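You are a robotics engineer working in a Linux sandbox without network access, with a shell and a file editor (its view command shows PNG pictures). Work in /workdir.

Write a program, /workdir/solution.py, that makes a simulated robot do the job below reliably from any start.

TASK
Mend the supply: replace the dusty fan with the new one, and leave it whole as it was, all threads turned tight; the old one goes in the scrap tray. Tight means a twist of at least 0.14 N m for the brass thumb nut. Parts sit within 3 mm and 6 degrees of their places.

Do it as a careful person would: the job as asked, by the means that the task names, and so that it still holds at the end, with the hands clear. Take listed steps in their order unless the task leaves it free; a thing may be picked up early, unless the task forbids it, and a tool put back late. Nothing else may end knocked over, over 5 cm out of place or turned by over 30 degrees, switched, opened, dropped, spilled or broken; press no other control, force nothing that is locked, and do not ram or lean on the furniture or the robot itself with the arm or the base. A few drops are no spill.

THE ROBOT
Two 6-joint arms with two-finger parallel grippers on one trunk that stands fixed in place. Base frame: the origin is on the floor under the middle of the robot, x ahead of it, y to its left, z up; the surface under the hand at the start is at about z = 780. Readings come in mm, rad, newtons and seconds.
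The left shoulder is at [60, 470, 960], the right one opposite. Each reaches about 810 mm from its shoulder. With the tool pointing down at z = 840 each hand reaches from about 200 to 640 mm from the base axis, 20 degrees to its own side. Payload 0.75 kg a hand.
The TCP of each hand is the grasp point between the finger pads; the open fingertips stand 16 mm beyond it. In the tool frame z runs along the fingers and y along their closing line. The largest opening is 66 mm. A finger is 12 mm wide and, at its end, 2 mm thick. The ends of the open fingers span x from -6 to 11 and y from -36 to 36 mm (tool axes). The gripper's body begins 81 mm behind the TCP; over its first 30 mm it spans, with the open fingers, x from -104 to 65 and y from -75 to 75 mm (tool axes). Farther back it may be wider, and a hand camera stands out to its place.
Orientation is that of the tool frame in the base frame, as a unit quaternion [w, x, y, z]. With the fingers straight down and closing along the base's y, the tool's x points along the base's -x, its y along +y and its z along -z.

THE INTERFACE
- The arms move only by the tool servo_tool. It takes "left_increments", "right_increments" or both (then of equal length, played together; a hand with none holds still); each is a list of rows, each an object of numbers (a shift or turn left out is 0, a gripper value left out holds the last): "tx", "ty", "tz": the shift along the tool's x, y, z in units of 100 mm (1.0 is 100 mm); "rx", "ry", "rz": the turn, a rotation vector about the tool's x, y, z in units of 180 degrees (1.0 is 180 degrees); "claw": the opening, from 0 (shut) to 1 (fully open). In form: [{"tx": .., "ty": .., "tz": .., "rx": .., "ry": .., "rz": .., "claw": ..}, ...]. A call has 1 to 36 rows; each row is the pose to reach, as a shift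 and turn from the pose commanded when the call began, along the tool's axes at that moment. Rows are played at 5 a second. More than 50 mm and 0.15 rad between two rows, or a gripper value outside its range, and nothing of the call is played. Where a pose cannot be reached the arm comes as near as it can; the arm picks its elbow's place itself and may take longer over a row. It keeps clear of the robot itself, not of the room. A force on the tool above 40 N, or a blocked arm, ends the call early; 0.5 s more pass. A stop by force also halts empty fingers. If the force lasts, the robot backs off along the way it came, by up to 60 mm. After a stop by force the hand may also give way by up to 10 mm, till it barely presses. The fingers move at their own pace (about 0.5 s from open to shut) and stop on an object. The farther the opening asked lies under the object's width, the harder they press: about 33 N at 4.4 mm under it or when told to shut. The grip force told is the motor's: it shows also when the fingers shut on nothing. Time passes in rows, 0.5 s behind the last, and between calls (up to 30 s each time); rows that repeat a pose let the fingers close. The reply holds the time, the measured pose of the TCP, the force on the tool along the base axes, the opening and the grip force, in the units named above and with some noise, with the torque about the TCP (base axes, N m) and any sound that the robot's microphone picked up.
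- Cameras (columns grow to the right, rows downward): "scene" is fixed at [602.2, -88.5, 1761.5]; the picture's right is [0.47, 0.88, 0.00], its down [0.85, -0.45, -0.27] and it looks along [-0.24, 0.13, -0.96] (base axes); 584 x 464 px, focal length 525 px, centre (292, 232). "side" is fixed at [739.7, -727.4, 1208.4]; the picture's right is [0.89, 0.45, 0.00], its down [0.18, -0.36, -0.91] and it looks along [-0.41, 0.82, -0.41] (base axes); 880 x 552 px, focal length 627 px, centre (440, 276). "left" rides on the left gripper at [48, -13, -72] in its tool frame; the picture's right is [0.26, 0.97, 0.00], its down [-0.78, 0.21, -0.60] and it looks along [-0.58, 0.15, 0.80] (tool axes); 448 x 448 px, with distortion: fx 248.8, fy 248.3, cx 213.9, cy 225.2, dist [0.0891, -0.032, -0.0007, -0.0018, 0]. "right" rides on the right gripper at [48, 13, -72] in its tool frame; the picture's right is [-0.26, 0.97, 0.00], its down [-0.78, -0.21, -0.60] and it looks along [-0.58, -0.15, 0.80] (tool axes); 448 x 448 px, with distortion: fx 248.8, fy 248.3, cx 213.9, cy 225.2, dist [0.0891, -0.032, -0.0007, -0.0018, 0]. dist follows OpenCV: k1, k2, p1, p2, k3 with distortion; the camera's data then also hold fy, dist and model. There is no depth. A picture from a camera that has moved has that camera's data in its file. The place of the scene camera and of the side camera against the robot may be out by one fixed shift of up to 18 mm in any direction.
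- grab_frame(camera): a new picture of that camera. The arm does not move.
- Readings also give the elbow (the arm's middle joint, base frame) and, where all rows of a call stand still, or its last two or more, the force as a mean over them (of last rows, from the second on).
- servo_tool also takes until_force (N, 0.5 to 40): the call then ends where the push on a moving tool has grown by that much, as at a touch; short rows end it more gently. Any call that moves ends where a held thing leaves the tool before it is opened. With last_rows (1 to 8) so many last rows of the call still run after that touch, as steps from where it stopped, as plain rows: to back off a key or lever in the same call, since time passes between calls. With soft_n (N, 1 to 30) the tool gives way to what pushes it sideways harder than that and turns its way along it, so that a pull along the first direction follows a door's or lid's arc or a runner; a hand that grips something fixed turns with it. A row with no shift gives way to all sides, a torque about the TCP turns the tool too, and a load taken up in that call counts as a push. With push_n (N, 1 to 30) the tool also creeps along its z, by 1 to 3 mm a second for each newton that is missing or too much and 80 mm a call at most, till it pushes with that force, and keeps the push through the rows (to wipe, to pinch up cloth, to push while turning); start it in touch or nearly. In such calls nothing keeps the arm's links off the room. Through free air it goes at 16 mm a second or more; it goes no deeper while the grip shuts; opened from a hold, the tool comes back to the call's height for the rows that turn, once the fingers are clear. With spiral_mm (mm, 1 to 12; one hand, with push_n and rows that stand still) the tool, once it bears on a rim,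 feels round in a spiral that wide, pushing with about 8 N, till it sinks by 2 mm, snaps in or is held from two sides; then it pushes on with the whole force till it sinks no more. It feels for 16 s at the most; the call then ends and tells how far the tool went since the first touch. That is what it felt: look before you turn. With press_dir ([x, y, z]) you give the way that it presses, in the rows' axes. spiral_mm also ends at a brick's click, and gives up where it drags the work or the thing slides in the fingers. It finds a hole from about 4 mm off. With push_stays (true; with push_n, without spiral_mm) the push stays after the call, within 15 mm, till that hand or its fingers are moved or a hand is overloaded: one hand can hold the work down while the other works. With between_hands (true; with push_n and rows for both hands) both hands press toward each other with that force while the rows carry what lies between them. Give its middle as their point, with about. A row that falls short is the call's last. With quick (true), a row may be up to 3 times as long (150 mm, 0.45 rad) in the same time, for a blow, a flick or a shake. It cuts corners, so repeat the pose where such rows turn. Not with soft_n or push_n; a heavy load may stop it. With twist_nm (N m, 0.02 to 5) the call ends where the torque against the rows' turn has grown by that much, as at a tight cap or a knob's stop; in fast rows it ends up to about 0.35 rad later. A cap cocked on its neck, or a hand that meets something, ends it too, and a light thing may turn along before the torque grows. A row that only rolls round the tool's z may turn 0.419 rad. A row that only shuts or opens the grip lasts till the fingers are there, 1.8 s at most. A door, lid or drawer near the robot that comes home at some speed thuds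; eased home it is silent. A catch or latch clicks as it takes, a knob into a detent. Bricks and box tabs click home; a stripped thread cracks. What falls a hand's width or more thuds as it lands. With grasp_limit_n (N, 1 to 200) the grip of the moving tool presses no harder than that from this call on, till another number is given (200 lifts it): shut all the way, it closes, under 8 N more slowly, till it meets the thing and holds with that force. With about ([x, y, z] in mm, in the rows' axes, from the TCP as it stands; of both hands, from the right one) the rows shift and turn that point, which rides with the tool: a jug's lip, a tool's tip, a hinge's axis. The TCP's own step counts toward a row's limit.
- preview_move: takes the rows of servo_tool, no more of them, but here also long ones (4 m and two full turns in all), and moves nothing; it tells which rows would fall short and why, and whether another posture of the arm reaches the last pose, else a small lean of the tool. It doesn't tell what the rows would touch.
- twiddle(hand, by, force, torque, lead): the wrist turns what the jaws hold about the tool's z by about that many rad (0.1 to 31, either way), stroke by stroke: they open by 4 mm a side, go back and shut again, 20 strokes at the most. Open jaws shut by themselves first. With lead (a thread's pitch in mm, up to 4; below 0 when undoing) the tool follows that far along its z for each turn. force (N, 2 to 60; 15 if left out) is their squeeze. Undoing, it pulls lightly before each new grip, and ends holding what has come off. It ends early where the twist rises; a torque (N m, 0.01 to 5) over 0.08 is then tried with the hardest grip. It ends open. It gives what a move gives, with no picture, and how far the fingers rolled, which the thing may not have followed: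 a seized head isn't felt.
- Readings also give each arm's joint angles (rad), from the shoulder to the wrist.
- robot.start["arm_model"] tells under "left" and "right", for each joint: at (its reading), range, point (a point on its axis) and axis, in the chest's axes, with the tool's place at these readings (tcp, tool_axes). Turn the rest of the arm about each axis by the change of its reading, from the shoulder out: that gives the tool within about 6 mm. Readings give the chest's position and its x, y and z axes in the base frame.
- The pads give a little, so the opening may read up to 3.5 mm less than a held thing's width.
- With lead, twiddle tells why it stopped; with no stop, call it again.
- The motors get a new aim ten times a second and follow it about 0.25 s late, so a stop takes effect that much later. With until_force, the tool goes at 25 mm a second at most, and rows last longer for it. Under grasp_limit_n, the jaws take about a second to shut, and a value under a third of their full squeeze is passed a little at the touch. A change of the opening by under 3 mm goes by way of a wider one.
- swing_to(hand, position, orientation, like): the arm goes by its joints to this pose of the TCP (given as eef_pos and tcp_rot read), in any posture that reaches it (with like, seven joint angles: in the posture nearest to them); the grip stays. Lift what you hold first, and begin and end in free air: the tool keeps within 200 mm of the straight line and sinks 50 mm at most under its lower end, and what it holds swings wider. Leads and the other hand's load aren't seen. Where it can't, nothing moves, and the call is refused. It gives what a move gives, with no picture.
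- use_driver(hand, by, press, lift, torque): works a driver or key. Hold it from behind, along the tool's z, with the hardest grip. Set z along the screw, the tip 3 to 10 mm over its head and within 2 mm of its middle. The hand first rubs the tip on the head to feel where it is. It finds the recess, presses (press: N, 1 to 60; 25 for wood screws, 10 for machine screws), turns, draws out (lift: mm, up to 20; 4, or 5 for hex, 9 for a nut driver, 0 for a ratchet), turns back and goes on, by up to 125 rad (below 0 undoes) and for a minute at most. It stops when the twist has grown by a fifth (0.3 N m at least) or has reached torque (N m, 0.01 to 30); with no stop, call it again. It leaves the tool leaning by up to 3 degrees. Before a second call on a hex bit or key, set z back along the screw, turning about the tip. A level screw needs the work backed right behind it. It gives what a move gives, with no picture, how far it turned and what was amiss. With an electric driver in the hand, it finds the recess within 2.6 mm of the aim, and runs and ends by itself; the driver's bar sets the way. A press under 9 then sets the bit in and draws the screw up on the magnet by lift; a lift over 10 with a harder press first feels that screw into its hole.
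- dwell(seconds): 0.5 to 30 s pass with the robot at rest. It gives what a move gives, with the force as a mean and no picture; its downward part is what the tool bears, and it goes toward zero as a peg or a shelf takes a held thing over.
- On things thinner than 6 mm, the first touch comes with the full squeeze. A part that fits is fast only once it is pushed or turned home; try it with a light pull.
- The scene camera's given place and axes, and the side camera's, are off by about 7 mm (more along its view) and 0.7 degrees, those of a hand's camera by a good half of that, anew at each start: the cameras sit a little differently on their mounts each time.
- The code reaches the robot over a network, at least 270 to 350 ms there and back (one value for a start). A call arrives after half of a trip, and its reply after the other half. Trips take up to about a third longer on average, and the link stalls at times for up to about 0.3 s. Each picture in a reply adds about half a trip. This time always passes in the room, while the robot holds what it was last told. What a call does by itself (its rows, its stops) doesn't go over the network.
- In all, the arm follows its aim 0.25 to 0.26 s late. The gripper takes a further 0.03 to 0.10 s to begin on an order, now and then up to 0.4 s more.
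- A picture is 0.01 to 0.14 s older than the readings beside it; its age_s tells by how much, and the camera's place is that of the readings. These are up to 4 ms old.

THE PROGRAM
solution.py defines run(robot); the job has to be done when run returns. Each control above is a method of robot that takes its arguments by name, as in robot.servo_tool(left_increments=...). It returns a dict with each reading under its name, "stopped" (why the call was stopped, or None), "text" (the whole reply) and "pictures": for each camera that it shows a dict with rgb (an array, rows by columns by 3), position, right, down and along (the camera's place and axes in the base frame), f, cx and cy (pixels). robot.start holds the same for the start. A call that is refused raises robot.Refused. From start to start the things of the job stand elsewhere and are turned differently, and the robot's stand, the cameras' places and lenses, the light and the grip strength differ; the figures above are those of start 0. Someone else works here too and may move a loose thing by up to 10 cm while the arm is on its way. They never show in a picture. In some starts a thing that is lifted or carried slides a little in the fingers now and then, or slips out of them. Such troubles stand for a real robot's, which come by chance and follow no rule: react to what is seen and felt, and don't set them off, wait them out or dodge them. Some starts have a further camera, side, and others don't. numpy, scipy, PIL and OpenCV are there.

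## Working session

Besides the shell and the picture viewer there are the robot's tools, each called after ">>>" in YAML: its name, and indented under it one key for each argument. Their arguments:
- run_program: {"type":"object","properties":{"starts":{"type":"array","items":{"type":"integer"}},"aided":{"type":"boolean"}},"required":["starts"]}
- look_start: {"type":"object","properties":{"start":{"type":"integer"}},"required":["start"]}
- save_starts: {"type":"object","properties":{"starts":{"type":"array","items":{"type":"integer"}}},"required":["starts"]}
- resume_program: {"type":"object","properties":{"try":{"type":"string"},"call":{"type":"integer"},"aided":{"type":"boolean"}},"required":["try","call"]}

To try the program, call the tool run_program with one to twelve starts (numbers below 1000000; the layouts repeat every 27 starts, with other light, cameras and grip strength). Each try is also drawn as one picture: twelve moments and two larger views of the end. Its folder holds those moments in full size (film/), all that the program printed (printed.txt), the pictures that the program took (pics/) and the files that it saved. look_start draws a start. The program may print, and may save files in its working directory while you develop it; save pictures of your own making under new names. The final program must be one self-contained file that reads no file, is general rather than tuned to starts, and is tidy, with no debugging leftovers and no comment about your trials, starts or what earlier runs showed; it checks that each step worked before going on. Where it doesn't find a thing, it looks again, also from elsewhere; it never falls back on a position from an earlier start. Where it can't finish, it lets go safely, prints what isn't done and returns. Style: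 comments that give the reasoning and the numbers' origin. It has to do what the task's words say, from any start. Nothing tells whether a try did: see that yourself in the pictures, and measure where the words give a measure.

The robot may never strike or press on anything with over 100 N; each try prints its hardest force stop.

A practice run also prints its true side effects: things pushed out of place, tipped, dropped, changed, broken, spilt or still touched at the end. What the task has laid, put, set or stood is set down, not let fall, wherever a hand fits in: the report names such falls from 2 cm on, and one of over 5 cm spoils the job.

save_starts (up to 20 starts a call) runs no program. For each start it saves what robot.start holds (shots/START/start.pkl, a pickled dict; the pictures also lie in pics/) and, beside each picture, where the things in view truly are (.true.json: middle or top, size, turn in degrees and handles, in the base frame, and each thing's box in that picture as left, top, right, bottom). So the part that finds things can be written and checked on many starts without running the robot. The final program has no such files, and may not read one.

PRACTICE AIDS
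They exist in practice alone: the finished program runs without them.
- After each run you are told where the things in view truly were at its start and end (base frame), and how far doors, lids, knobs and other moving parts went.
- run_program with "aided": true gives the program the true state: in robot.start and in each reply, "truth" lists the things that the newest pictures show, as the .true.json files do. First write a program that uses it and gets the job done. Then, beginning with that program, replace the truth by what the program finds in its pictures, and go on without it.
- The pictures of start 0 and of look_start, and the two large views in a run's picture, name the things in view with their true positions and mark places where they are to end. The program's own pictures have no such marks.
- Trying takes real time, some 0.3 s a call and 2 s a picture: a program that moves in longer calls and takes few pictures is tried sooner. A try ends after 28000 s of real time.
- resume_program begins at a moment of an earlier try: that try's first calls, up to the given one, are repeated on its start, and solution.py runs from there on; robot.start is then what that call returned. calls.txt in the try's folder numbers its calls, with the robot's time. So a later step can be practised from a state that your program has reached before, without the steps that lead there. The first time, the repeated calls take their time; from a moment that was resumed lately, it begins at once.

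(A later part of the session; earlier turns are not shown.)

>>> run_program:
  starts: [0,3,6,7]
  aided: true

```text
start 0: the program ran to its end; ended at 321 s after 194 calls; force stops 0; side effects: none; picture: runs/011_start0/film.png
truly, at the start (base frame, mm): power supply middle [368.0, -54.0, 822.0], turned -134.0 degrees; new fan middle [567.0, 233.0, 790.0], turned -159.0 degrees; fan guard middle [351.0, -72.0, 853.0], turned -134.0 degrees; brass thumb nut middle [350.0, -43.0, 864.0], turned -134.0 degrees; brass thumb nut middle [351.0, -100.0, 864.0], turned -134.0 degrees; dusty fan middle [351.0, -72.0, 840.0], turned -134.0 degrees; scrap top [492.0, -252.0, 784.0], turned -71.0 degrees; scrap tray middle [492.0, -252.0, 794.0], turned -71.0 degrees
truly, at the end (base frame, mm): power supply middle [366.0, -53.0, 822.0], turned -133.0 degrees; new fan middle [297.0, 43.0, 790.0], turned -160.0 degrees; fan guard middle [349.0, -72.0, 853.0], turned -133.0 degrees; brass thumb nut middle [348.0, -43.0, 864.0], turned -157.0 degrees; brass thumb nut middle [350.0, -100.0, 864.0], turned -154.0 degrees; dusty fan middle [349.0, -72.0, 840.0], turned -133.0 degrees; scrap top [492.0, -252.0, 784.0], turned -71.0 degrees; scrap tray middle [492.0, -252.0, 794.0], turned -71.0 degrees
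truly, parts that move: node 4 power button slides from 0 (shut) to 1 (open) mm: -0 at the start, -0 to -0 on the way, -0 at the end
[567.  236.4 780. ] 20 tcp [-2.   3.9 79.4] err [-2.5  1.1 -2.7] [('w fan', [567.0, 233.0, 790.0], -159.0, 0)]
 172  282.2    close_in  L new fan  [ 1.  0. 20.] 
 173  285.2      move l [568. 237. 828.] miss [-1.7  3.1 -8.2  0.4  0.8 -0.1] slack 36
 174  285.2      label [0. 0. 0. 0.]
 174  285.2      part new fan 0.97 at [567.1 236.2 780. ] 20 tcp [ 0.4  3.7 40.2] err [-2.1  1.  -2.8] [('w fan', [567.0, 233.0, 790.0], -159.0, 0)]
 175  287.9      move l [568. 237. 804.] miss [-1.9  2.3 -8.5  0.5  1.  -0.3] slack 37
 176  287.9      label [0. 0. 0. 0.]
 176  287.9      part new fan 0.93 at [567.4 236.2 780. ] 20 tcp [-0.3  2.9 15.7] err [-1.9  1.  -2.9] [('w fan', [567.0, 233.0, 790.0], -159.0, 0)]
 177  290.3      correct [ 2.2 -2.3  4.3 -0.4 -0.9  0.3]
 178  290.3      label [0. 0. 0. 0.]
 178  290.3      part new fan 0.91 at [567.4 236.2 780. ] 20 tcp [-0.6  3.2 15.5] err [-1.8  1.  -2.7] [('w fan', [567.0, 233.0, 790.0], -159.0, 0)]
 179  292.6      correct [ 2.6 -2.5  4.5 -0.2 -0.5 -0.2]
 180  292.6      label [0. 0. 0. 0.]
 180  292.6      part new fan 0.91 at [567.1 236.1 780. ] 20 tcp [ 0.8 -1.  18.2] err [-1.8  1.1 -2.9] [('w fan', [567.0, 233.0, 790.0], -159.0, 0)]
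 181  294.9      correct [-0.2  1.   1.8  0.2  0.4  0.1]
 182  294.9      label [0. 0. 0. 0.]
 182  294.9      part new fan 0.94 at [567.3 236.1 780. ] 20 tcp [ 0.4  0.3 19.2] err [-2.   1.  -2.9] [('w fan', [567.0, 233.0, 790.0], -159.0, 0)]
 182  294.9      aligned True
 183  297.0      gripped 48.8 32.6 [ 0.4  0.  19.2]
 184  300.2    move l [567. 237. 844.] miss [-0.2  2.2 -7.   0.6  0.6 -0.1] slack 33
 184  300.2  lay_aside  L R 
 184  300.2    set_down  L [301.   44.1 780. ] 66.0
 185  303.2      move l [567. 239. 920.] miss [-1.6  1.1 -5.5  0.3  0.8 -0.1] slack 17
 186  307.1      move l [301.  44. 920.] miss [-1.6  3.7 -8.3  0.8  0.2 -0. ] slack 92
 187  309.6      move l [301.  44. 844.] miss [-0.8  3.9 -8.9  0.8  0.5 -0.1] slack 109
 188  309.6      held 0.88 [ 0.3 -0.  19. ] axis [ 0.1 -0.1] gap 48.8
 189  312.7      move l [301.  44. 809.] miss [-2.4  3.4 -7.8  0.9  0.5 -0.2] slack 113
 190  314.3      tap 3.5 -> 0.2
 191  316.2      tap 4.5 -> 0.2
 193  320.1      move l [299.  48. 839.] miss [-0.6  3.5 -4.   0.6  0.1  0.1] slack 111
 194  320.1      label [0. 0. 0. 0.]
 194  320.1      part new fan 0.99 at [298.2  48.6 780. ] 20 tcp [ 1.   2.9 54.5] err [-3.9 -0.3 -2.9] [('w fan', [297.0, 43.0, 790.0], -160.0, 0)]
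 194  320.1  END

start 3: the program ran to its end; ended at 278 s after 205 calls; force stops 0; side effects: ps guard is still touched; picture: runs/011_start3/film.png
truly, at the start (base frame, mm): power supply middle [493.0, 83.0, 822.0], turned -131.0 degrees; new fan middle [662.0, 143.0, 790.0], turned -126.0 degrees; fan guard middle [476.0, 64.0, 853.0], turned -131.0 degrees; brass thumb nut middle [475.0, 92.0, 864.0], turned -131.0 degrees; brass thumb nut middle [478.0, 36.0, 864.0], turned -131.0 degrees; dusty fan middle [476.0, 64.0, 840.0], turned -131.0 degrees; scrap top [549.0, -157.0, 784.0], turned -115.0 degrees; scrap tray middle [549.0, -157.0, 794.0], turned -115.0 degrees
truly, at the end (base frame, mm): power supply middle [491.0, 84.0, 822.0], turned -132.0 degrees; new fan middle [662.0, 143.0, 790.0], turned -126.0 degrees; fan guard middle [474.0, 65.0, 853.0], turned -132.0 degrees; brass thumb nut middle [473.0, 94.0, 864.0], turned -152.0 degrees; brass thumb nut middle [476.0, 37.0, 864.0], turned -89.0 degrees; dusty fan middle [474.0, 65.0, 840.0], turned -132.0 degrees; scrap top [549.0, -157.0, 784.0], turned -115.0 degrees; scrap tray middle [549.0, -157.0, 794.0], turned -115.0 degrees
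2.1  3.  -0.4]
 184  254.4    move l [477.  33. 876.] miss [ 1.4 -0.3  6.2 -1.4 -1.7  0.5] slack 3
 185  254.4    lid 0.92 tcp [45.1 20.1 44.7] tilt 1.4 at [490.  80.] -128 err [-5.4  3.5  0.1]
 185  254.4    aligned True
 186  257.0  rolled -0.30 gap 18.8 M [ 0.28  0.11 -0.03]
 187  257.0  loose roll -0.297 lag 9 Mz -0.03 Fz 4.9 gap 18.8 32.4 [('upply', [491.0, 84.0, 822.0], -132.0, 0), ('b nut', [473.0, 94.0, 864.0], -152.0, 0), ('b nut', [476.0, 37.0, 864.0], -89.0, 0)]
 189  258.9  lid 0.92 tcp [45.1 20.6 46.3] tilt 2.9 at [490.  79.] -128 err [-1.1  2.1 -1. ]
 190  261.5  move l [478.  32. 876.] miss [ 3.4 -3.5  8.7 -3.5 -3.2  0.3] slack 2
 191  261.5  lid 0.93 tcp [45.1 25.2 55.4] tilt 2.7 at [490.  79.] -129 err [-0.4  3.6  0.5]
 192  264.0  move l [477.  32. 876.] miss [ 1.3 -2.  11.5 -1.3 -1.6  0.2] slack 2
 193  264.0  lid 0.92 tcp [45.8 23.  55.8] tilt 2.1 at [489.  80.] -129 err [-2.1  3.4  0.6]
 194  266.4  move l [477.  32. 876.] miss [ 2.4 -3.3 -0.4 -1.4 -1.2  0.1] slack 2
 195  266.4  lid 0.93 tcp [46.1 24.2 46.1] tilt 1.7 at [489.  80.] -129 err [-1.6  3.6  0.5]
 196  268.5  correct [-2.6  3.5 -0.1  1.2  1.2 -0. ]
 197  268.5  lid 0.93 tcp [44.3 18.  45.6] tilt 0.1 at [489.  81.] -129 err [-1.2  3.4  0.4]
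 198  270.6  correct [ 1.2 -1.8  0.4 -0.  -0.1  0. ]
 199  270.6  lid 0.94 tcp [44.2 18.  45.2] tilt 0.1 at [489.  80.] -129 err [-1.2  3.5  0.6]
 200  272.8  correct [ 1.1 -1.9  0.8 -0.  -0.1  0. ]
 201  272.8  lid 0.90 tcp [44.1 16.6 46.9] tilt 2.1 at [491.  79.] -128 err [-0.9  2.  -1. ]
 202  274.9  correct [ 2.1 -2.8 -0.9  1.4  1.6 -0. ]
 203  274.9  lid 0.92 tcp [43.8 14.8 42.5] tilt 0.8 at [490.  80.] -129 err [-0.8  3.3  0.6]
 204  277.1  correct [ 3.4 -4.2  3.5 -0.5 -0.7 -0. ]
 205  277.1  lid 0.93 tcp [43.4 16.7 42.4] tilt 0.6 at [489.  80.] -129 err [-0.9  3.5  0.6]
 205  277.1  aligned False
Traceback (most recent call last):
  File "solution.py", line 1714, in run
    try: main(Spy(robot))
         ~~~~^^^^^^^^^^^^
  File "solution.py", line 1737, in main
    j.round_nut(1,NUT_SEATED,0.5); a.roll_to(-0.3,a.resting,0); line('loose',1); a.set_gap(32); j.centre_on_nut(1,NUT_SEATED)
                                                                                                ~~~~~~~~~~~~~~~^^^^^^^^^^^^^^
  File "solution.py", line 1456, in centre_on_nut
    raise Trouble("the hand does not settle round the nut")
<run_path>.Trouble: the hand does not settle round the nut
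 205  277.1  END

start 6: the program ran to its end; ended at 280 s after 181 calls; force stops 0; side effects: none; picture: runs/011_start6/film.png
truly, at the start (base frame, mm): power supply middle [383.0, 95.0, 822.0], turned -71.0 degrees; new fan middle [511.0, 208.0, 790.0], turned -1.0 degrees; fan guard middle [391.0, 71.0, 853.0], turned -71.0 degrees; brass thumb nut middle [366.0, 83.0, 864.0], turned -71.0 degrees; brass thumb nut middle [417.0, 59.0, 864.0], turned -71.0 degrees; dusty fan middle [391.0, 71.0, 840.0], turned -71.0 degrees; scrap top [541.0, -140.0, 784.0], turned 26.0 degrees; scrap tray middle [541.0, -140.0, 794.0], turned 26.0 degrees
truly, at the end (base frame, mm): power supply middle [382.0, 93.0, 822.0], turned -72.0 degrees; new fan middle [555.0, 311.0, 790.0], turned -2.0 degrees; fan guard middle [389.0, 69.0, 853.0], turned -72.0 degrees; brass thumb nut middle [364.0, 82.0, 864.0], turned -95.0 degrees; brass thumb nut middle [415.0, 57.0, 864.0], turned -109.0 degrees; dusty fan middle [389.0, 69.0, 840.0], turned -72.0 degrees; scrap top [541.0, -140.0, 784.0], turned 26.0 degrees; node 4 power button middle [789.0, 486.0, 820.0], slid to -0.0 (shut 0.0, open 1.0); torn card scrap middle [858.0, 296.0, 783.0], its own corners [[852.0, 334.0, 783.0], [821.0, 290.0, 791.0], [869.0, 261.0, 786.0], [898.0, 304.0, 784.0]], 100% lying open; memory card middle [808.0, 491.0, 809.0], turned 177.0 degrees; black computer lid middle [810.0, 533.0, 831.0], turned 87.0 degrees; studded computer middle [810.0, 533.0, 817.0], turned 87.0 degrees; dark foam shaving middle [891.0, 371.0, 782.0], turned -90.0 degrees; adapter lead plug middle [851.0, 496.0, 813.0], turned 87.0 degrees; mini router middle [811.0, 627.0, 817.0],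 turned -92.0 degrees; scrap tray middle [541.0, -140.0, 794.0], turned 26.0 degrees
truly, parts that move: node 4 power button slides from 0 (shut) to 1 (open) mm: -0 at the start, -0 to -0 on the way, -0 at the end
 -3.1 -0.  -0.5  0.3 -0.7] slack 54
 158  240.8    move l [512. 211. 865.] miss [-0.2 -1.7  0.9 -0.4  0.2 -0.8] slack 68
 159  240.8    label [0. 0. 0. 0.]
 159  240.8    part new fan 0.98 at [512.1 211.6 780. ] 90 tcp [-2.5 -0.1 86.5] err [-0.4 -2.6 -0.5] [('w fan', [511.0, 208.0, 790.0], -1.0, 0)]
 159  240.8    close_in  L new fan  [-0. -1. 20.] 
 160  244.1      move l [513. 212. 828.] miss [-1.8 -3.9  0.7 -0.8  0.4 -0.9] slack 73
 161  244.1      label [0. 0. 0. 0.]
 161  244.1      part new fan 0.95 at [512.1 211.4 780. ] 89 tcp [-3.7  0.7 49.1] err [-0.  -2.6 -0.6] [('w fan', [511.0, 208.0, 790.0], -1.0, 0)]
 162  247.2      move l [513. 211. 804.] miss [-0.8 -2.1  0.6 -0.4  0.2 -0.5] slack 76
 163  247.2      label [0. 0. 0. 0.]
 163  247.2      part new fan 0.92 at [512.2 211.8 780. ] 89 tcp [-2.5 -0.1 24.7] err [ 0.1 -2.5 -0.7] [('w fan', [511.0, 208.0, 790.0], -1.0, 0)]
 164  249.4      correct [ 0.9  2.5 -4.7  0.3 -0.1  0.5]
 165  249.4      label [0. 0. 0. 0.]
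 165  249.4      part new fan 0.92 at [512.2 211.7 780. ] 89 tcp [-1.   1.9 19.3] err [ 0.4 -2.6 -0.5] [('w fan', [511.0, 208.0, 790.0], -1.0, 0)]
 166  251.7      correct [ 2.9  0.9  0.7  0.  -0.7  0.9]
 167  251.7      label [0. 0. 0. 0.]
 167  251.7      part new fan 0.90 at [511.9 211.5 780. ] 89 tcp [ 0.2  0.1 19.8] err [ 0.2 -2.5 -0.7] [('w fan', [511.0, 208.0, 790.0], -1.0, 0)]
 167  251.7      aligned True
 168  254.0      gripped 48.9 33.1 [-0.3  0.  19.8]
 169  257.2    move l [514. 211. 845.] miss [-0.2 -2.9  1.1 -0.7  0.  -0.1] slack 71
 169  257.2  lay_aside  L L 
 169  257.2    set_down  L [557.6 314.4 780. ] 66.0
 170  260.1      move l [514. 208. 920.] miss [ 1.  -1.8  2.4 -0.8  0.1 -0.6] slack 53
 171  262.5      move l [557. 314. 920.] miss [ 0.5 -0.2 -1.8 -0.7  0.2 -0.2] slack 55
 172  265.2      move l [557. 314. 845.] miss [-0.3 -4.4 -4.7 -0.8  0.2 -0.2] slack 71
 173  265.2      held 0.82 [ 0.3  0.1 19.8] axis [ 0.4 -0.2] gap 48.9
 174  268.5      move l [558. 314. 810.] miss [ 0.1 -2.8 -1.6 -0.9  0.1 -0.3] slack 75
 175  270.2      tap 3.5 -> 6.0
 176  271.9      tap 3.5 -> 1.7
 177  273.7      tap 3.5 -> -0.1
 178  275.4      tap 4.5 -> 0.1
 180  279.3      move l [556. 313. 840.] miss [ 0.2 -3.   1.1 -0.2 -0.3 -0.3] slack 71
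 181  279.3      label [0. 0. 0. 0.]
 181  279.3      part new fan 0.97 at [555.3 312.8 780. ] 88 tcp [-3.2 -0.9 60.5] err [-0.9 -2.1 -1. ] [('w fan', [555.0, 311.0, 790.0], -2.0, 0)]
 181  279.3  END

start 7: the program ran to its end; ended at 322 s after 208 calls; force stops 0; side effects: none; picture: runs/011_start7/film.png
truly, at the start (base frame, mm): power supply middle [433.0, 80.0, 822.0], turned -95.0 degrees; new fan middle [541.0, 27.0, 790.0], turned 2.0 degrees; fan guard middle [431.0, 55.0, 853.0], turned -95.0 degrees; brass thumb nut middle [413.0, 77.0, 864.0], turned -95.0 degrees; brass thumb nut middle [449.0, 33.0, 864.0], turned -95.0 degrees; dusty fan middle [431.0, 55.0, 840.0], turned -95.0 degrees; scrap top [515.0, -147.0, 784.0], turned -107.0 degrees; scrap tray middle [515.0, -147.0, 794.0], turned -107.0 degrees
truly, at the end (base frame, mm): power supply middle [416.0, 86.0, 822.0], turned -104.0 degrees; new fan middle [558.0, 27.0, 790.0], turned 3.0 degrees; fan guard middle [410.0, 62.0, 853.0], turned -104.0 degrees; brass thumb nut middle [395.0, 86.0, 864.0], turned -127.0 degrees; brass thumb nut middle [424.0, 38.0, 864.0], turned -125.0 degrees; dusty fan middle [410.0, 62.0, 840.0], turned -104.0 degrees; scrap top [515.0, -147.0, 784.0], turned -107.0 degrees; scrap tray middle [515.0, -147.0, 794.0], turned -107.0 degrees
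truly, parts that move: test key slides from 0 (shut) to 2 (open) mm: -0 at the start, -0 to -0 on the way, -0 at the end
.0, 27.0, 790.0], 2.0, 0)]
 199  309.5      move l [551.  32. 798.] miss [ 4.2 -3.4 23.1 -2.1 -2.9  0.5] slack 3
 200  309.5      label [0. 0. 0. 0.]
 200  309.5      part new fan 0.97 at [551.1  26.  780. ] 1 tcp [ 4.3  2.9 41.4] err [-0.  -0.6 -6.8] [('w fan', [541.0, 27.0, 790.0], 2.0, 0)]
 201  312.3      move l [551.  32. 798.] miss [ 3.  -1.4 25.1 -2.1 -3.1  0.5] slack 6
 202  312.3      label [0. 0. 0. 0.]
 202  312.3      part new fan 0.94 at [548.8  28.  780. ] 1 tcp [ 5.1  2.6 43.4] err [ 0.3 -0.8 -6.7] [('w fan', [541.0, 27.0, 790.0], 2.0, 0)]
 203  315.4      move l [549.  34. 798.] miss [ 2.2 -3.9 18.9 -1.3 -2.1 -0.1] slack 4
 204  315.4      label [0. 0. 0. 0.]
 204  315.4      part new fan 0.97 at [550.7  26.6 780. ] 1 tcp [ 0.3  3.6 36.7] err [ 0.1 -0.7 -6.7] [('w fan', [541.0, 27.0, 790.0], 2.0, 0)]
 205  318.0      move l [551.  33. 798.] miss [ 2.9 -1.3 15.4 -1.2 -2.2  0.5] slack 4
 206  318.0      label [0. 0. 0. 0.]
 206  318.0      part new fan 0.96 at [551.5  25.6 780. ] 1 tcp [ 2.1  5.9 33.5] err [ 0.2 -0.7 -6.8] [('w fan', [541.0, 27.0, 790.0], 2.0, 0)]
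 206  318.0      aligned False
 208  322.1      xx grip the left hand missed the new fan
 208  322.1      xx close_in the left hand missed the new fan
 208  322.1    xx fetch the left hand missed the new fan
Traceback (most recent call last):
  File "solution.py", line 1714, in run
    try: main(Spy(robot))
         ~~~~^^^^^^^^^^^^
  File "solution.py", line 1741, in main
    j.fetch(fan,lambda:min(j.bench.takes(fan,fan.place,[r.arm],40),key=lambda r:r.cost,default=None)); j.lay_aside(r.arm,j.worker,ACROSS)
    ~~~~~~~^^^^^^^^^^^^^^^^^^^^^^^^^^^^^^^^^^^^^^^^^^^^^^^^^^^^^^^^^^^^^^^^^^^^^^^^^^^^^^^^^^^^^^^^^^
  File "solution.py", line 1673, in g
    try: out=f(*a,**k)
             ~^^^^^^^^
  File "solution.py", line 1358, in fetch
    self.close_in(arm, part, lambda: part.place, G, lambda: self.see_part(arm, part))
    ~~~~~~~~~~~~~^^^^^^^^^^^^^^^^^^^^^^^^^^^^^^^^^^^^^^^^^^^^^^^^^^^^^^^^^^^^^^^^^^^^
  File "solution.py", line 1673, in g
    try: out=f(*a,**k)
             ~^^^^^^^^
  File "solution.py", line 1369, in close_in
    arm.grip(part, place())
    ~~~~~~~~^^^^^^^^^^^^^^^
  File "solution.py", line 1673, in g
    try: out=f(*a,**k)
             ~^^^^^^^^
  File "solution.py", line 821, in grip
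    raise Trouble(f"the {self.side} hand missed the {part.kind.name}")
<run_path>.Trouble: the left hand missed the new fan
 208  322.1  END
```

```bash
cd /workdir; cut -c1-175 runs/011_start0/printed.txt | sed -E "s/\('upply', \[[^]]*\], /S(/; s/\('b nut', \[[^]]*\], /N(/g" | head -150
```

```text
   0    0.0  survey 
   3    4.1    visit_supply  R 66.0
   5   12.4      move r [359. -58. 922.] miss [-1.5 -1.5 -2.3 -0.7  0.4  0.4] slack 72
   6   12.4      lid 0.96 tcp [10.4 -5.5 87.3] tilt 1.2 at [368. -56.] -133 err [-2.4 -0.  -1.4]
   6   12.4  draw_near 
   6   12.4  round_nut  0.0 27.0 0.5
   7   15.3    move r [350. -46. 920.] miss [-1.9 -2.7 -6.9 -0.9  0.6  0.1] slack 66
   8   17.7    rolled 0.50 gap 32.0 M [-0.24  0.07  0.06]
   9   17.7    lid 0.97 tcp [  7.8 -21.1  84.3] tilt 1.7 at [369. -56.] -133 err [-2.7  0.1 -0.5]
  10   20.4    move r [351. -46. 897.] miss [ -2.7  -2.4 -10.6  -1.1   0.6  -0. ] slack 74
  11   20.4    lid 0.93 tcp [  8.7 -20.6  56.4] tilt 1.3 at [369. -56.] -133 err [-2.7  0.  -0.5]
  12   22.8    move r [351. -46. 878.] miss [-2.9 -1.7 -5.2 -0.7  0.4  0.1] slack 78
  13   22.8    lid 0.91 tcp [  8.7 -20.6  42.6] tilt 0.8 at [369. -55.] -133 err [-2.4 -0.  -0.5]
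  14   25.1    correct [ 3.   2.3  3.4  0.7 -0.4  0. ]
  15   25.1    lid 0.89 tcp [  5.8 -20.6  43. ] tilt 0.0 at [369. -56.] -133 err [-2.6 -0.  -0.5]
  16   27.3    correct [ 1.   0.2  3.   0.   0.  -0. ]
  17   27.3    lid 0.91 tcp [  5.2 -21.4  43.2] tilt 0.3 at [369. -56.] -133 err [-2.5 -0.1 -0.4]
  18   29.6    correct [ 1.2 -0.9  2.8 -0.3 -0.   0. ]
  19   29.6    lid 0.91 tcp [  5.7 -19.5  42.9] tilt 0.3 at [369. -56.] -133 err [-2.4  0.  -0.4]
  20   31.8    correct [ 0.1  0.9  3.1 -0.3  0.   0. ]
  21   31.8    lid 0.90 tcp [  4.5 -18.4  45.6] tilt 0.9 at [369. -56.] -133 err [-2.3  0.  -0.4]
  22   34.0    correct [-1.5  0.7  0.4 -0.8  0.4  0. ]
  23   34.0    lid 0.90 tcp [  6.8 -18.7  45.8] tilt 0.4 at [369. -56.] -133 err [-2.5  0.  -0.6]
  24   36.2    correct [ 0.3  2.2  0.2 -0.4  0.   0. ]
  25   36.2    lid 0.91 tcp [  6.1 -20.2  46.1] tilt 0.5 at [369. -56.] -133 err [-2.5  0.  -0.5]
  25   36.2    aligned True
  26   36.2  start roll 0.504 lag 1 Mz -0.03 Fz 0.2 gap 32.0 0.1 [S(-134.0, 0), N(-134.0, 0), ('b nut', [351.0, -
  27   39.4  rolled -0.49 gap 18.4 M [ 0.25  0.02 -0.04]
  28   39.4  loose roll -0.489 lag -9 Mz -0.04 Fz 0.3 gap 18.4 32.9 [S(-134.0, 0), N(-79.0, 0), ('b nut', [351.0,
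  30   42.6  step roll -0.461 lag 13 Mz 0.08 Fz 4.9 gap 18.4 33.7 
  31   44.1  step roll -0.408 lag 9 Mz 0.03 Fz 4.6 gap 18.4 33.4 
  32   45.6  step roll -0.356 lag 7 Mz 0.02 Fz 5.1 gap 18.4 32.8 
  33   47.2  step roll -0.305 lag 6 Mz 0.03 Fz 6.7 gap 18.4 33.0 
  34   48.6  step roll -0.255 lag 6 Mz 0.03 Fz 5.6 gap 18.4 32.7 
  35   50.2  step roll -0.209 lag 10 Mz 0.03 Fz 5.6 gap 18.4 33.2 
  36   51.6  step roll -0.157 lag 8 Mz 0.04 Fz 6.2 gap 18.4 32.9 
  37   53.1  step roll -0.105 lag 6 Mz 0.05 Fz 6.0 gap 18.4 32.6 
  38   54.7  step roll -0.061 lag 12 Mz 0.06 Fz 11.0 gap 18.4 32.4 
  39   56.2  step roll -0.010 lag 11 Mz 0.03 Fz 6.9 gap 18.4 32.6 
  40   57.7  step roll 0.044 lag 7 Mz 0.1 Fz 5.8 gap 18.4 32.8 
  41   59.1  step roll 0.093 lag 8 Mz 0.05 Fz 6.0 gap 18.4 33.5 
  42   60.7  step roll 0.140 lag 11 Mz 0.01 Fz 5.9 gap 18.4 33.1 
  44   62.2  step roll 0.188 lag 13 Mz 0.03 Fz 7.3 gap 18.4 32.9 [S(-134.0, 0), N(-119.0, 0), ('b nut', [351.0, -
  45   64.2  step roll 0.237 lag 14 Mz 0.08 Fz 6.3 gap 18.4 33.2 
  47   66.0  step roll 0.284 lag 17 Mz 0.04 Fz 6.9 gap 18.4 33.2 [S(-134.0, 0), N(-125.0, 0), ('b nut', [351.0, -
  48   68.0  step roll 0.342 lag 9 Mz 0.07 Fz 6.7 gap 18.4 33.1 
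  50   69.5  step roll 0.387 lag 14 Mz 0.08 Fz 7.7 gap 18.4 33.2 [S(-134.0, 0), N(-131.0, 0), ('b nut', [351.0, -
  51   71.5  step roll 0.431 lag 20 Mz 0.11 Fz 7.0 gap 18.4 32.9 
  53   73.0  step roll 0.485 lag 16 Mz 0.11 Fz 8.5 gap 18.4 32.7 [S(-134.0, 0), N(-136.0, 0), ('b nut', [351.0, -
  54   75.0  step roll 0.531 lag 20 Mz 0.15 Fz 4.6 gap 18.4 33.0 
  56   76.5  step roll 0.585 lag 16 Mz 0.1 Fz 5.2 gap 18.4 33.5 [S(-134.0, 0), N(-142.0, 0), ('b nut', [351.0, -1
  57   78.5  step roll 0.628 lag 23 Mz 0.16 Fz 4.7 gap 18.4 32.6 
  59   80.0  step roll 0.675 lag 26 Mz 0.15 Fz 3.8 gap 18.4 32.9 [S(-134.0, 0), N(-147.0, 0), ('b nut', [351.0, -
  60   82.1  step roll 0.724 lag 27 Mz 0.17 Fz 5.7 gap 18.4 32.9 
  62   83.5  step roll 0.773 lag 28 Mz 0.2 Fz 7.2 gap 18.4 32.4 [S(-134.0, 0), N(-153.0, 0), ('b nut', [351.0, -1
  63   85.5  step roll 0.820 lag 31 Mz 0.17 Fz 6.9 gap 18.4 33.4 
  65   87.0  step roll 0.867 lag 34 Mz 0.24 Fz 6.7 gap 18.4 32.8 [S(-135.0, 0), N(-158.0, 0), ('b nut', [351.0, -
  66   89.2  step roll 0.920 lag 31 Mz 0.22 Fz 6.2 gap 18.4 33.3 
  68   90.7  step roll 0.963 lag 38 Mz 0.27 Fz 6.7 gap 18.4 33.2 [S(-135.0, 0), N(-163.0, 0), ('b nut', [351.0, -
  69   92.7  step roll 1.012 lag 39 Mz 0.24 Fz 4.6 gap 18.4 33.2 
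  71   94.2  step roll 1.061 lag 40 Mz 0.28 Fz 7.7 gap 18.4 32.7 [S(-135.0, 0), N(-168.0, 0), ('b nut', [351.0, -
  72   96.1  step roll 1.110 lag 41 Mz 0.29 Fz 4.7 gap 18.4 32.8 
  74   97.6  step roll 1.159 lag 42 Mz 0.31 Fz 6.9 gap 18.4 33.4 [S(-135.0, 0), N(-172.0, 0), ('b nut', [351.0, -
  76   99.6  lid 0.91 tcp [  4.  -22.2  44. ] tilt 1.2 at [369. -55.] -133 err [-2.6  0.3 -0.5]
  77  101.8  correct [ 1.  -2.3  2.  -1.2  0.4  0. ]
  78  101.8  lid 0.91 tcp [  5.8 -19.2  44.4] tilt 0.8 at [369. -55.] -133 err [-2.5  0.5 -0.5]
  78  101.8  aligned True
  79  104.2  rolled 0.80 gap 32.4 M [ 0.06  0.03 -0.05]
  80  104.2  lid 0.91 tcp [  5.4 -18.7  44.5] tilt 0.6 at [369. -55.] -133 err [-2.7  0.3 -0.5]
  81  106.4  correct [-0.7  1.2  1.5 -0.6  0.   0. ]
  82  106.4  lid 0.91 tcp [  4.8 -21.6  44.5] tilt 0.9 at [369. -55.] -133 err [-2.4  0.2 -0.4]
  83  108.7  correct [ 1.1 -1.3  1.5 -0.9  0.2  0. ]
  84  108.7  lid 0.90 tcp [  4.4 -18.5  44.6] tilt 0.9 at [369. -55.] -133 err [-2.7  0.2 -0.4]
  85  111.0  correct [-1.5  0.6  1.4 -0.9  0.1  0. ]
  86  111.0  lid 0.91 tcp [  4.6 -18.5  44.5] tilt 0.9 at [369. -55.] -133 err [-2.7  0.2 -0.5]
  87  113.2  correct [-1.4  0.7  1.5 -0.9  0.1  0. ]
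  88  113.2  lid 0.92 tcp [  6.6 -21.9  46. ] tilt 0.7 at [369. -55.] -133 err [-2.7  0.2 -0.5]
  89  115.5  correct [ 2.5 -0.1 -0.  -0.7  0.1  0. ]
  90  115.5  lid 0.91 tcp [  3.8 -20.   47.7] tilt 1.2 at [369. -55.] -133 err [-2.6  0.3 -0.5]
  90  115.5  aligned True
  91  115.5  before roll 0.798 lag -3 Mz -0.03 Fz 0.1 gap 32.4 0.1 [S(-135.0, 0), N(-173.0, 0), ('b nut', [351.0,
  92  118.8  rolled -0.39 gap 18.4 M [ 0.14  0.19 -0.08]
  93  118.8  loose roll -0.394 lag -8 Mz -0.08 Fz -0.5 gap 18.4 33.5 [S(-135.0, 0), N(-120.0, 0), ('b nut', [351.
  95  124.4  !! servo_tool ['stopped in row 7 (right hand): the torque grew by the amount asked; the commanded pose is now the measured one']
  96  124.4  TWIST 0.06 0.05 stopped in row 7 (right hand): the torque grew by the amount asked; the commanded pose is now the measured one roll -0.120 lag 0 Mz -0.1 Fz 2.1 ga
  98  128.5  rolled 0.79 gap 32.4 M [ 0.24 -0.07  0.01]
  99  128.5  lid 0.93 tcp [  4.7 -20.   48.5] tilt 1.1 at [369. -55.] -133 err [-2.4  0.3 -0.5]
 100  130.7  correct [-0.2 -0.2 -2.5 -1.   0.3  0. ]
 101  130.7  lid 0.91 tcp [  3.4 -20.7  48.8] tilt 1.5 at [369. -55.] -133 err [-2.6  0.3 -0.5]
 102  133.0  correct [-0.5 -1.7 -2.8 -1.4  0.4  0. ]
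 103  133.0  lid 0.91 tcp [  6.1 -18.9  47.8] tilt 0.8 at [368. -55.] -133 err [-2.5  0.1 -0.5]
 104  135.3  correct [-0.1  1.5 -1.8 -0.7  0.1  0. ]
 105  135.3  lid 0.91 tcp [  5.3 -19.8  46.9] tilt 1.2 at [369. -56.] -133 err [-2.6  0.4 -0.5]
 105  135.3  aligned True
 106  135.3  before roll 0.780 lag 13 Mz 0.03 Fz -1.1 gap 32.4 0.0 [S(-135.0, 0), N(-136.0, 0), ('b nut', [351.0,
 107  138.4  rolled -0.39 gap 18.6 M [ 0.33  0.06 -0.07]
 108  138.4  loose roll -0.389 lag 2 Mz -0.07 Fz -2.3 gap 18.6 33.3 [S(-134.0, 0), N(-68.0, 0), ('b nut', [350.0,
 110  150.7  !! servo_tool ['stopped in row 30 (right hand): the torque grew by the amount asked; the commanded pose is now the measured one']
 111  150.7  TWIST 0.1 0.05 stopped in row 30 (right hand): the torque grew by the amount asked; the commanded pose is now the measured one roll 1.065 lag -1 Mz -0.07 Fz 2.6 g
 113  154.3  rolled 0.81 gap 32.4 M [-0.1   0.09 -0.01]
 114  154.3  lid 0.92 tcp [  4.3 -19.1  47.4] tilt 0.9 at [368. -55.] -132 err [-2.5  0.3 -0.4]
 114  154.3  aligned True
 115  154.3  before roll 0.808 lag 4 Mz -0.01 Fz -0.8 gap 32.4 0.1 [S(-134.0, 0), N(-143.0, 0), ('b nut', [350.0,
 116  157.8  rolled -0.40 gap 18.9 M [ 0.14  0.28 -0.05]
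 117  157.8  loose roll -0.400 lag 5 Mz -0.05 Fz -0.6 gap 18.9 32.8 [S(-134.0, 0), N(-75.0, 0), ('b nut', [350.0,
 119  169.2  !! servo_tool ['stopped in row 28 (right hand): the torque grew by the amount asked; the commanded pose is now the measured one']
 120  169.2  TWIST 0.14 0.05 stopped in row 28 (right hand): the torque grew by the amount asked; the commanded pose is now the measured one roll 0.925 lag 0 Mz -0.07 Fz 3.5 g
 122  173.0  rolled 0.80 gap 31.7 M [-0.1   0.17 -0.04]
 123  173.0  lid 0.91 tcp [  4.1 -19.7  47.7] tilt 0.9 at [368. -55.] -132 err [-2.7  0.2 -0.5]
 123  173.0  aligned True
 124  173.0  before roll 0.803 lag 9 Mz -0.04 Fz -2.2 gap 31.7 0.0 [S(-134.0, 0), N(-150.0, 0), ('b nut', [350.0,
 125  176.7  rolled -0.40 gap 18.4 M [ 0.42  0.09 -0.03]
 126  176.7  loose roll -0.398 lag 8 Mz -0.03 Fz -1.3 gap 18.4 33.4 [S(-133.0, 0), N(-86.0, 0), ('b nut', [350.0,
 128  182.8  !! servo_tool ['stopped in row 8 (right hand): the torque grew by the amount asked; the commanded pose is now the measured one']
 129  182.8  TWIST 0.1 0.15 stopped in row 8 (right hand): the torque grew by the amount asked; the commanded pose is now the measured one roll 0.646 lag -1 Mz -0.13 Fz 1.7 ga
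 131  186.5  rolled 0.79 gap 32.4 M [-0.13  0.02 -0.01]
 132  186.5  lid 0.91 tcp [  3.5 -19.2  47.8] tilt 0.8 at [367. -55.] -132 err [-2.6  0.2 -0.5]
 133  188.7  correct [-1.6 -0.6 -1.8 -0.7  0.4  0. ]
 134  188.7  lid 0.92 tcp [  4.9 -21.   47.9] tilt 0.4 at [367. -55.] -132 err [-2.3  0.2 -0.5]
 135  190.8  correct [ 0.7 -0.8 -1.9 -0.4  0.1  0. ]
 136  190.8  lid 0.90 tcp [  4.7 -20.1  44.1] tilt 0.1 at [367. -55.] -132 err [-2.7  0.1 -0.4]
 137  193.2  correct [-0.2 -0.3  1.9 -0.1  0.1  0. ]
 138  193.2  lid 0.91 tcp [  3.9 -20.3  49.7] tilt 0.7 at [367. -55.] -132 err [-2.6  0.2 -0.4]
 139  195.4  correct [-0.6 -1.  -3.7 -0.6  0.4  0. ]
 140  195.4  lid 0.92 tcp [  5.3 -20.3  45.4] tilt 0.1 at [367. -55.] -132 err [-2.6  0.3 -0.5]
 140  195.4  aligned True
 141  195.4  before roll 0.770 lag 18 Mz 0.0 Fz -2.3 gap 32.4 0.1 [S(-133.0, 0), N(-146.0, 0), ('b nut', [350.0, 
 142  198.6  rolled -0.40 gap 18.6 M [ 0.36  0.09 -0.06]
 143  198.6  loose roll -0.396 lag 15 Mz -0.06 Fz -0.9 gap 18.6 32.9 [S(-133.0, 0), N(-80.0, 0), ('b nut', [350.0
 145  210.5  !! servo_tool ['stopped in row 29 (right hand): the torque grew by the amount asked; the commanded pose is now the measured one']
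 146  210.5  TWIST 0.2 0.05 stopped in row 29 (right hand): the torque grew by the amount asked; the commanded pose is now the measured one roll 0.956 lag 0 Mz -0.06 Fz 2.5 ga
 147  212.5  round_nut  1.0 27.0 0.5
 148  214.8    move r [348. -46. 920.] miss [ 0.6  0.5  2.8  0.5 -0.2  0. ] slack 67
 149  217.0    move r [ 352. -102.  920.] miss [ 2.2 -2.3  0.1  0.2  0.   0.1] slack 108
 150  218.7    rolled 0.51 gap 31.7 M [ 0.05  0.07 -0.01]
 151  218.7    lid 0.96 tcp [44.5 24.5 90.1] tilt 0.0 at [365. -55.] -132 err [-2.6  0.2 -0.4]
 152  221.3    move r [ 350. -102.  897.] miss [-1.8 -2.  -0.5 -0.3  0.2  0.1] slack 117
 153  221.3    lid 0.93 tcp [48.  20.1 66.7] tilt 0.2 at [366. -55.] -132 err [-2.4  0.3 -0.5]
 154  224.1    move r [ 350. -102.  878.] miss [-1.5  0.8 -1.3 -0.1  0.3  0.1] slack 120
 155  224.1    lid 0.91 tcp [45.7 18.2 46.4] tilt 0.4 at [366. -55.] -132 err [-2.2  0.3 -0.5]
 156  226.4    correct [ 1.9 -0.7 -0.4  0.1 -0.3 -0. ]
 157  226.4    lid 0.90 tcp [45.7 19.8 46.5] tilt 0.4 at [366. -55.] -132 err [-2.3  0.3 -0.5]
 157  226.4    aligned True
 158  229.0  rolled -0.29 gap 18.9 M [ 0.28  0.02 -0.06]
 159  229.0  loose roll -0.291 lag -2 Mz -0.06 Fz 0.4 gap 18.9 32.9 [S(-133.0, 0), N(-157.0, 0), ('b nut', [350.0
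 161  231.7  lid 0.94 tcp [45.9 20.4 47. ] tilt 0.6 at [366. -55.] -132 err [-2.  -0.2 -0.8]
 161  231.7  aligned True
 162  262.4  !! twiddle ['fingers rolled: 1.082', 'strokes: 2', 'stopped: the twist at the wrist rose to the torque asked for']
 163  262.4  twiddle roll -0.209 lag 0 Mz -0.04 Fz 1.3 gap 66.0 0.2 [S(-133.0, 0), N(-157.0, 0), ('b nut', [350.0
 164  265.2  move r [353. -98. 920.] miss [ 0.  -0.4  2.6  0.2 -0.1  0.3] slack 106
```

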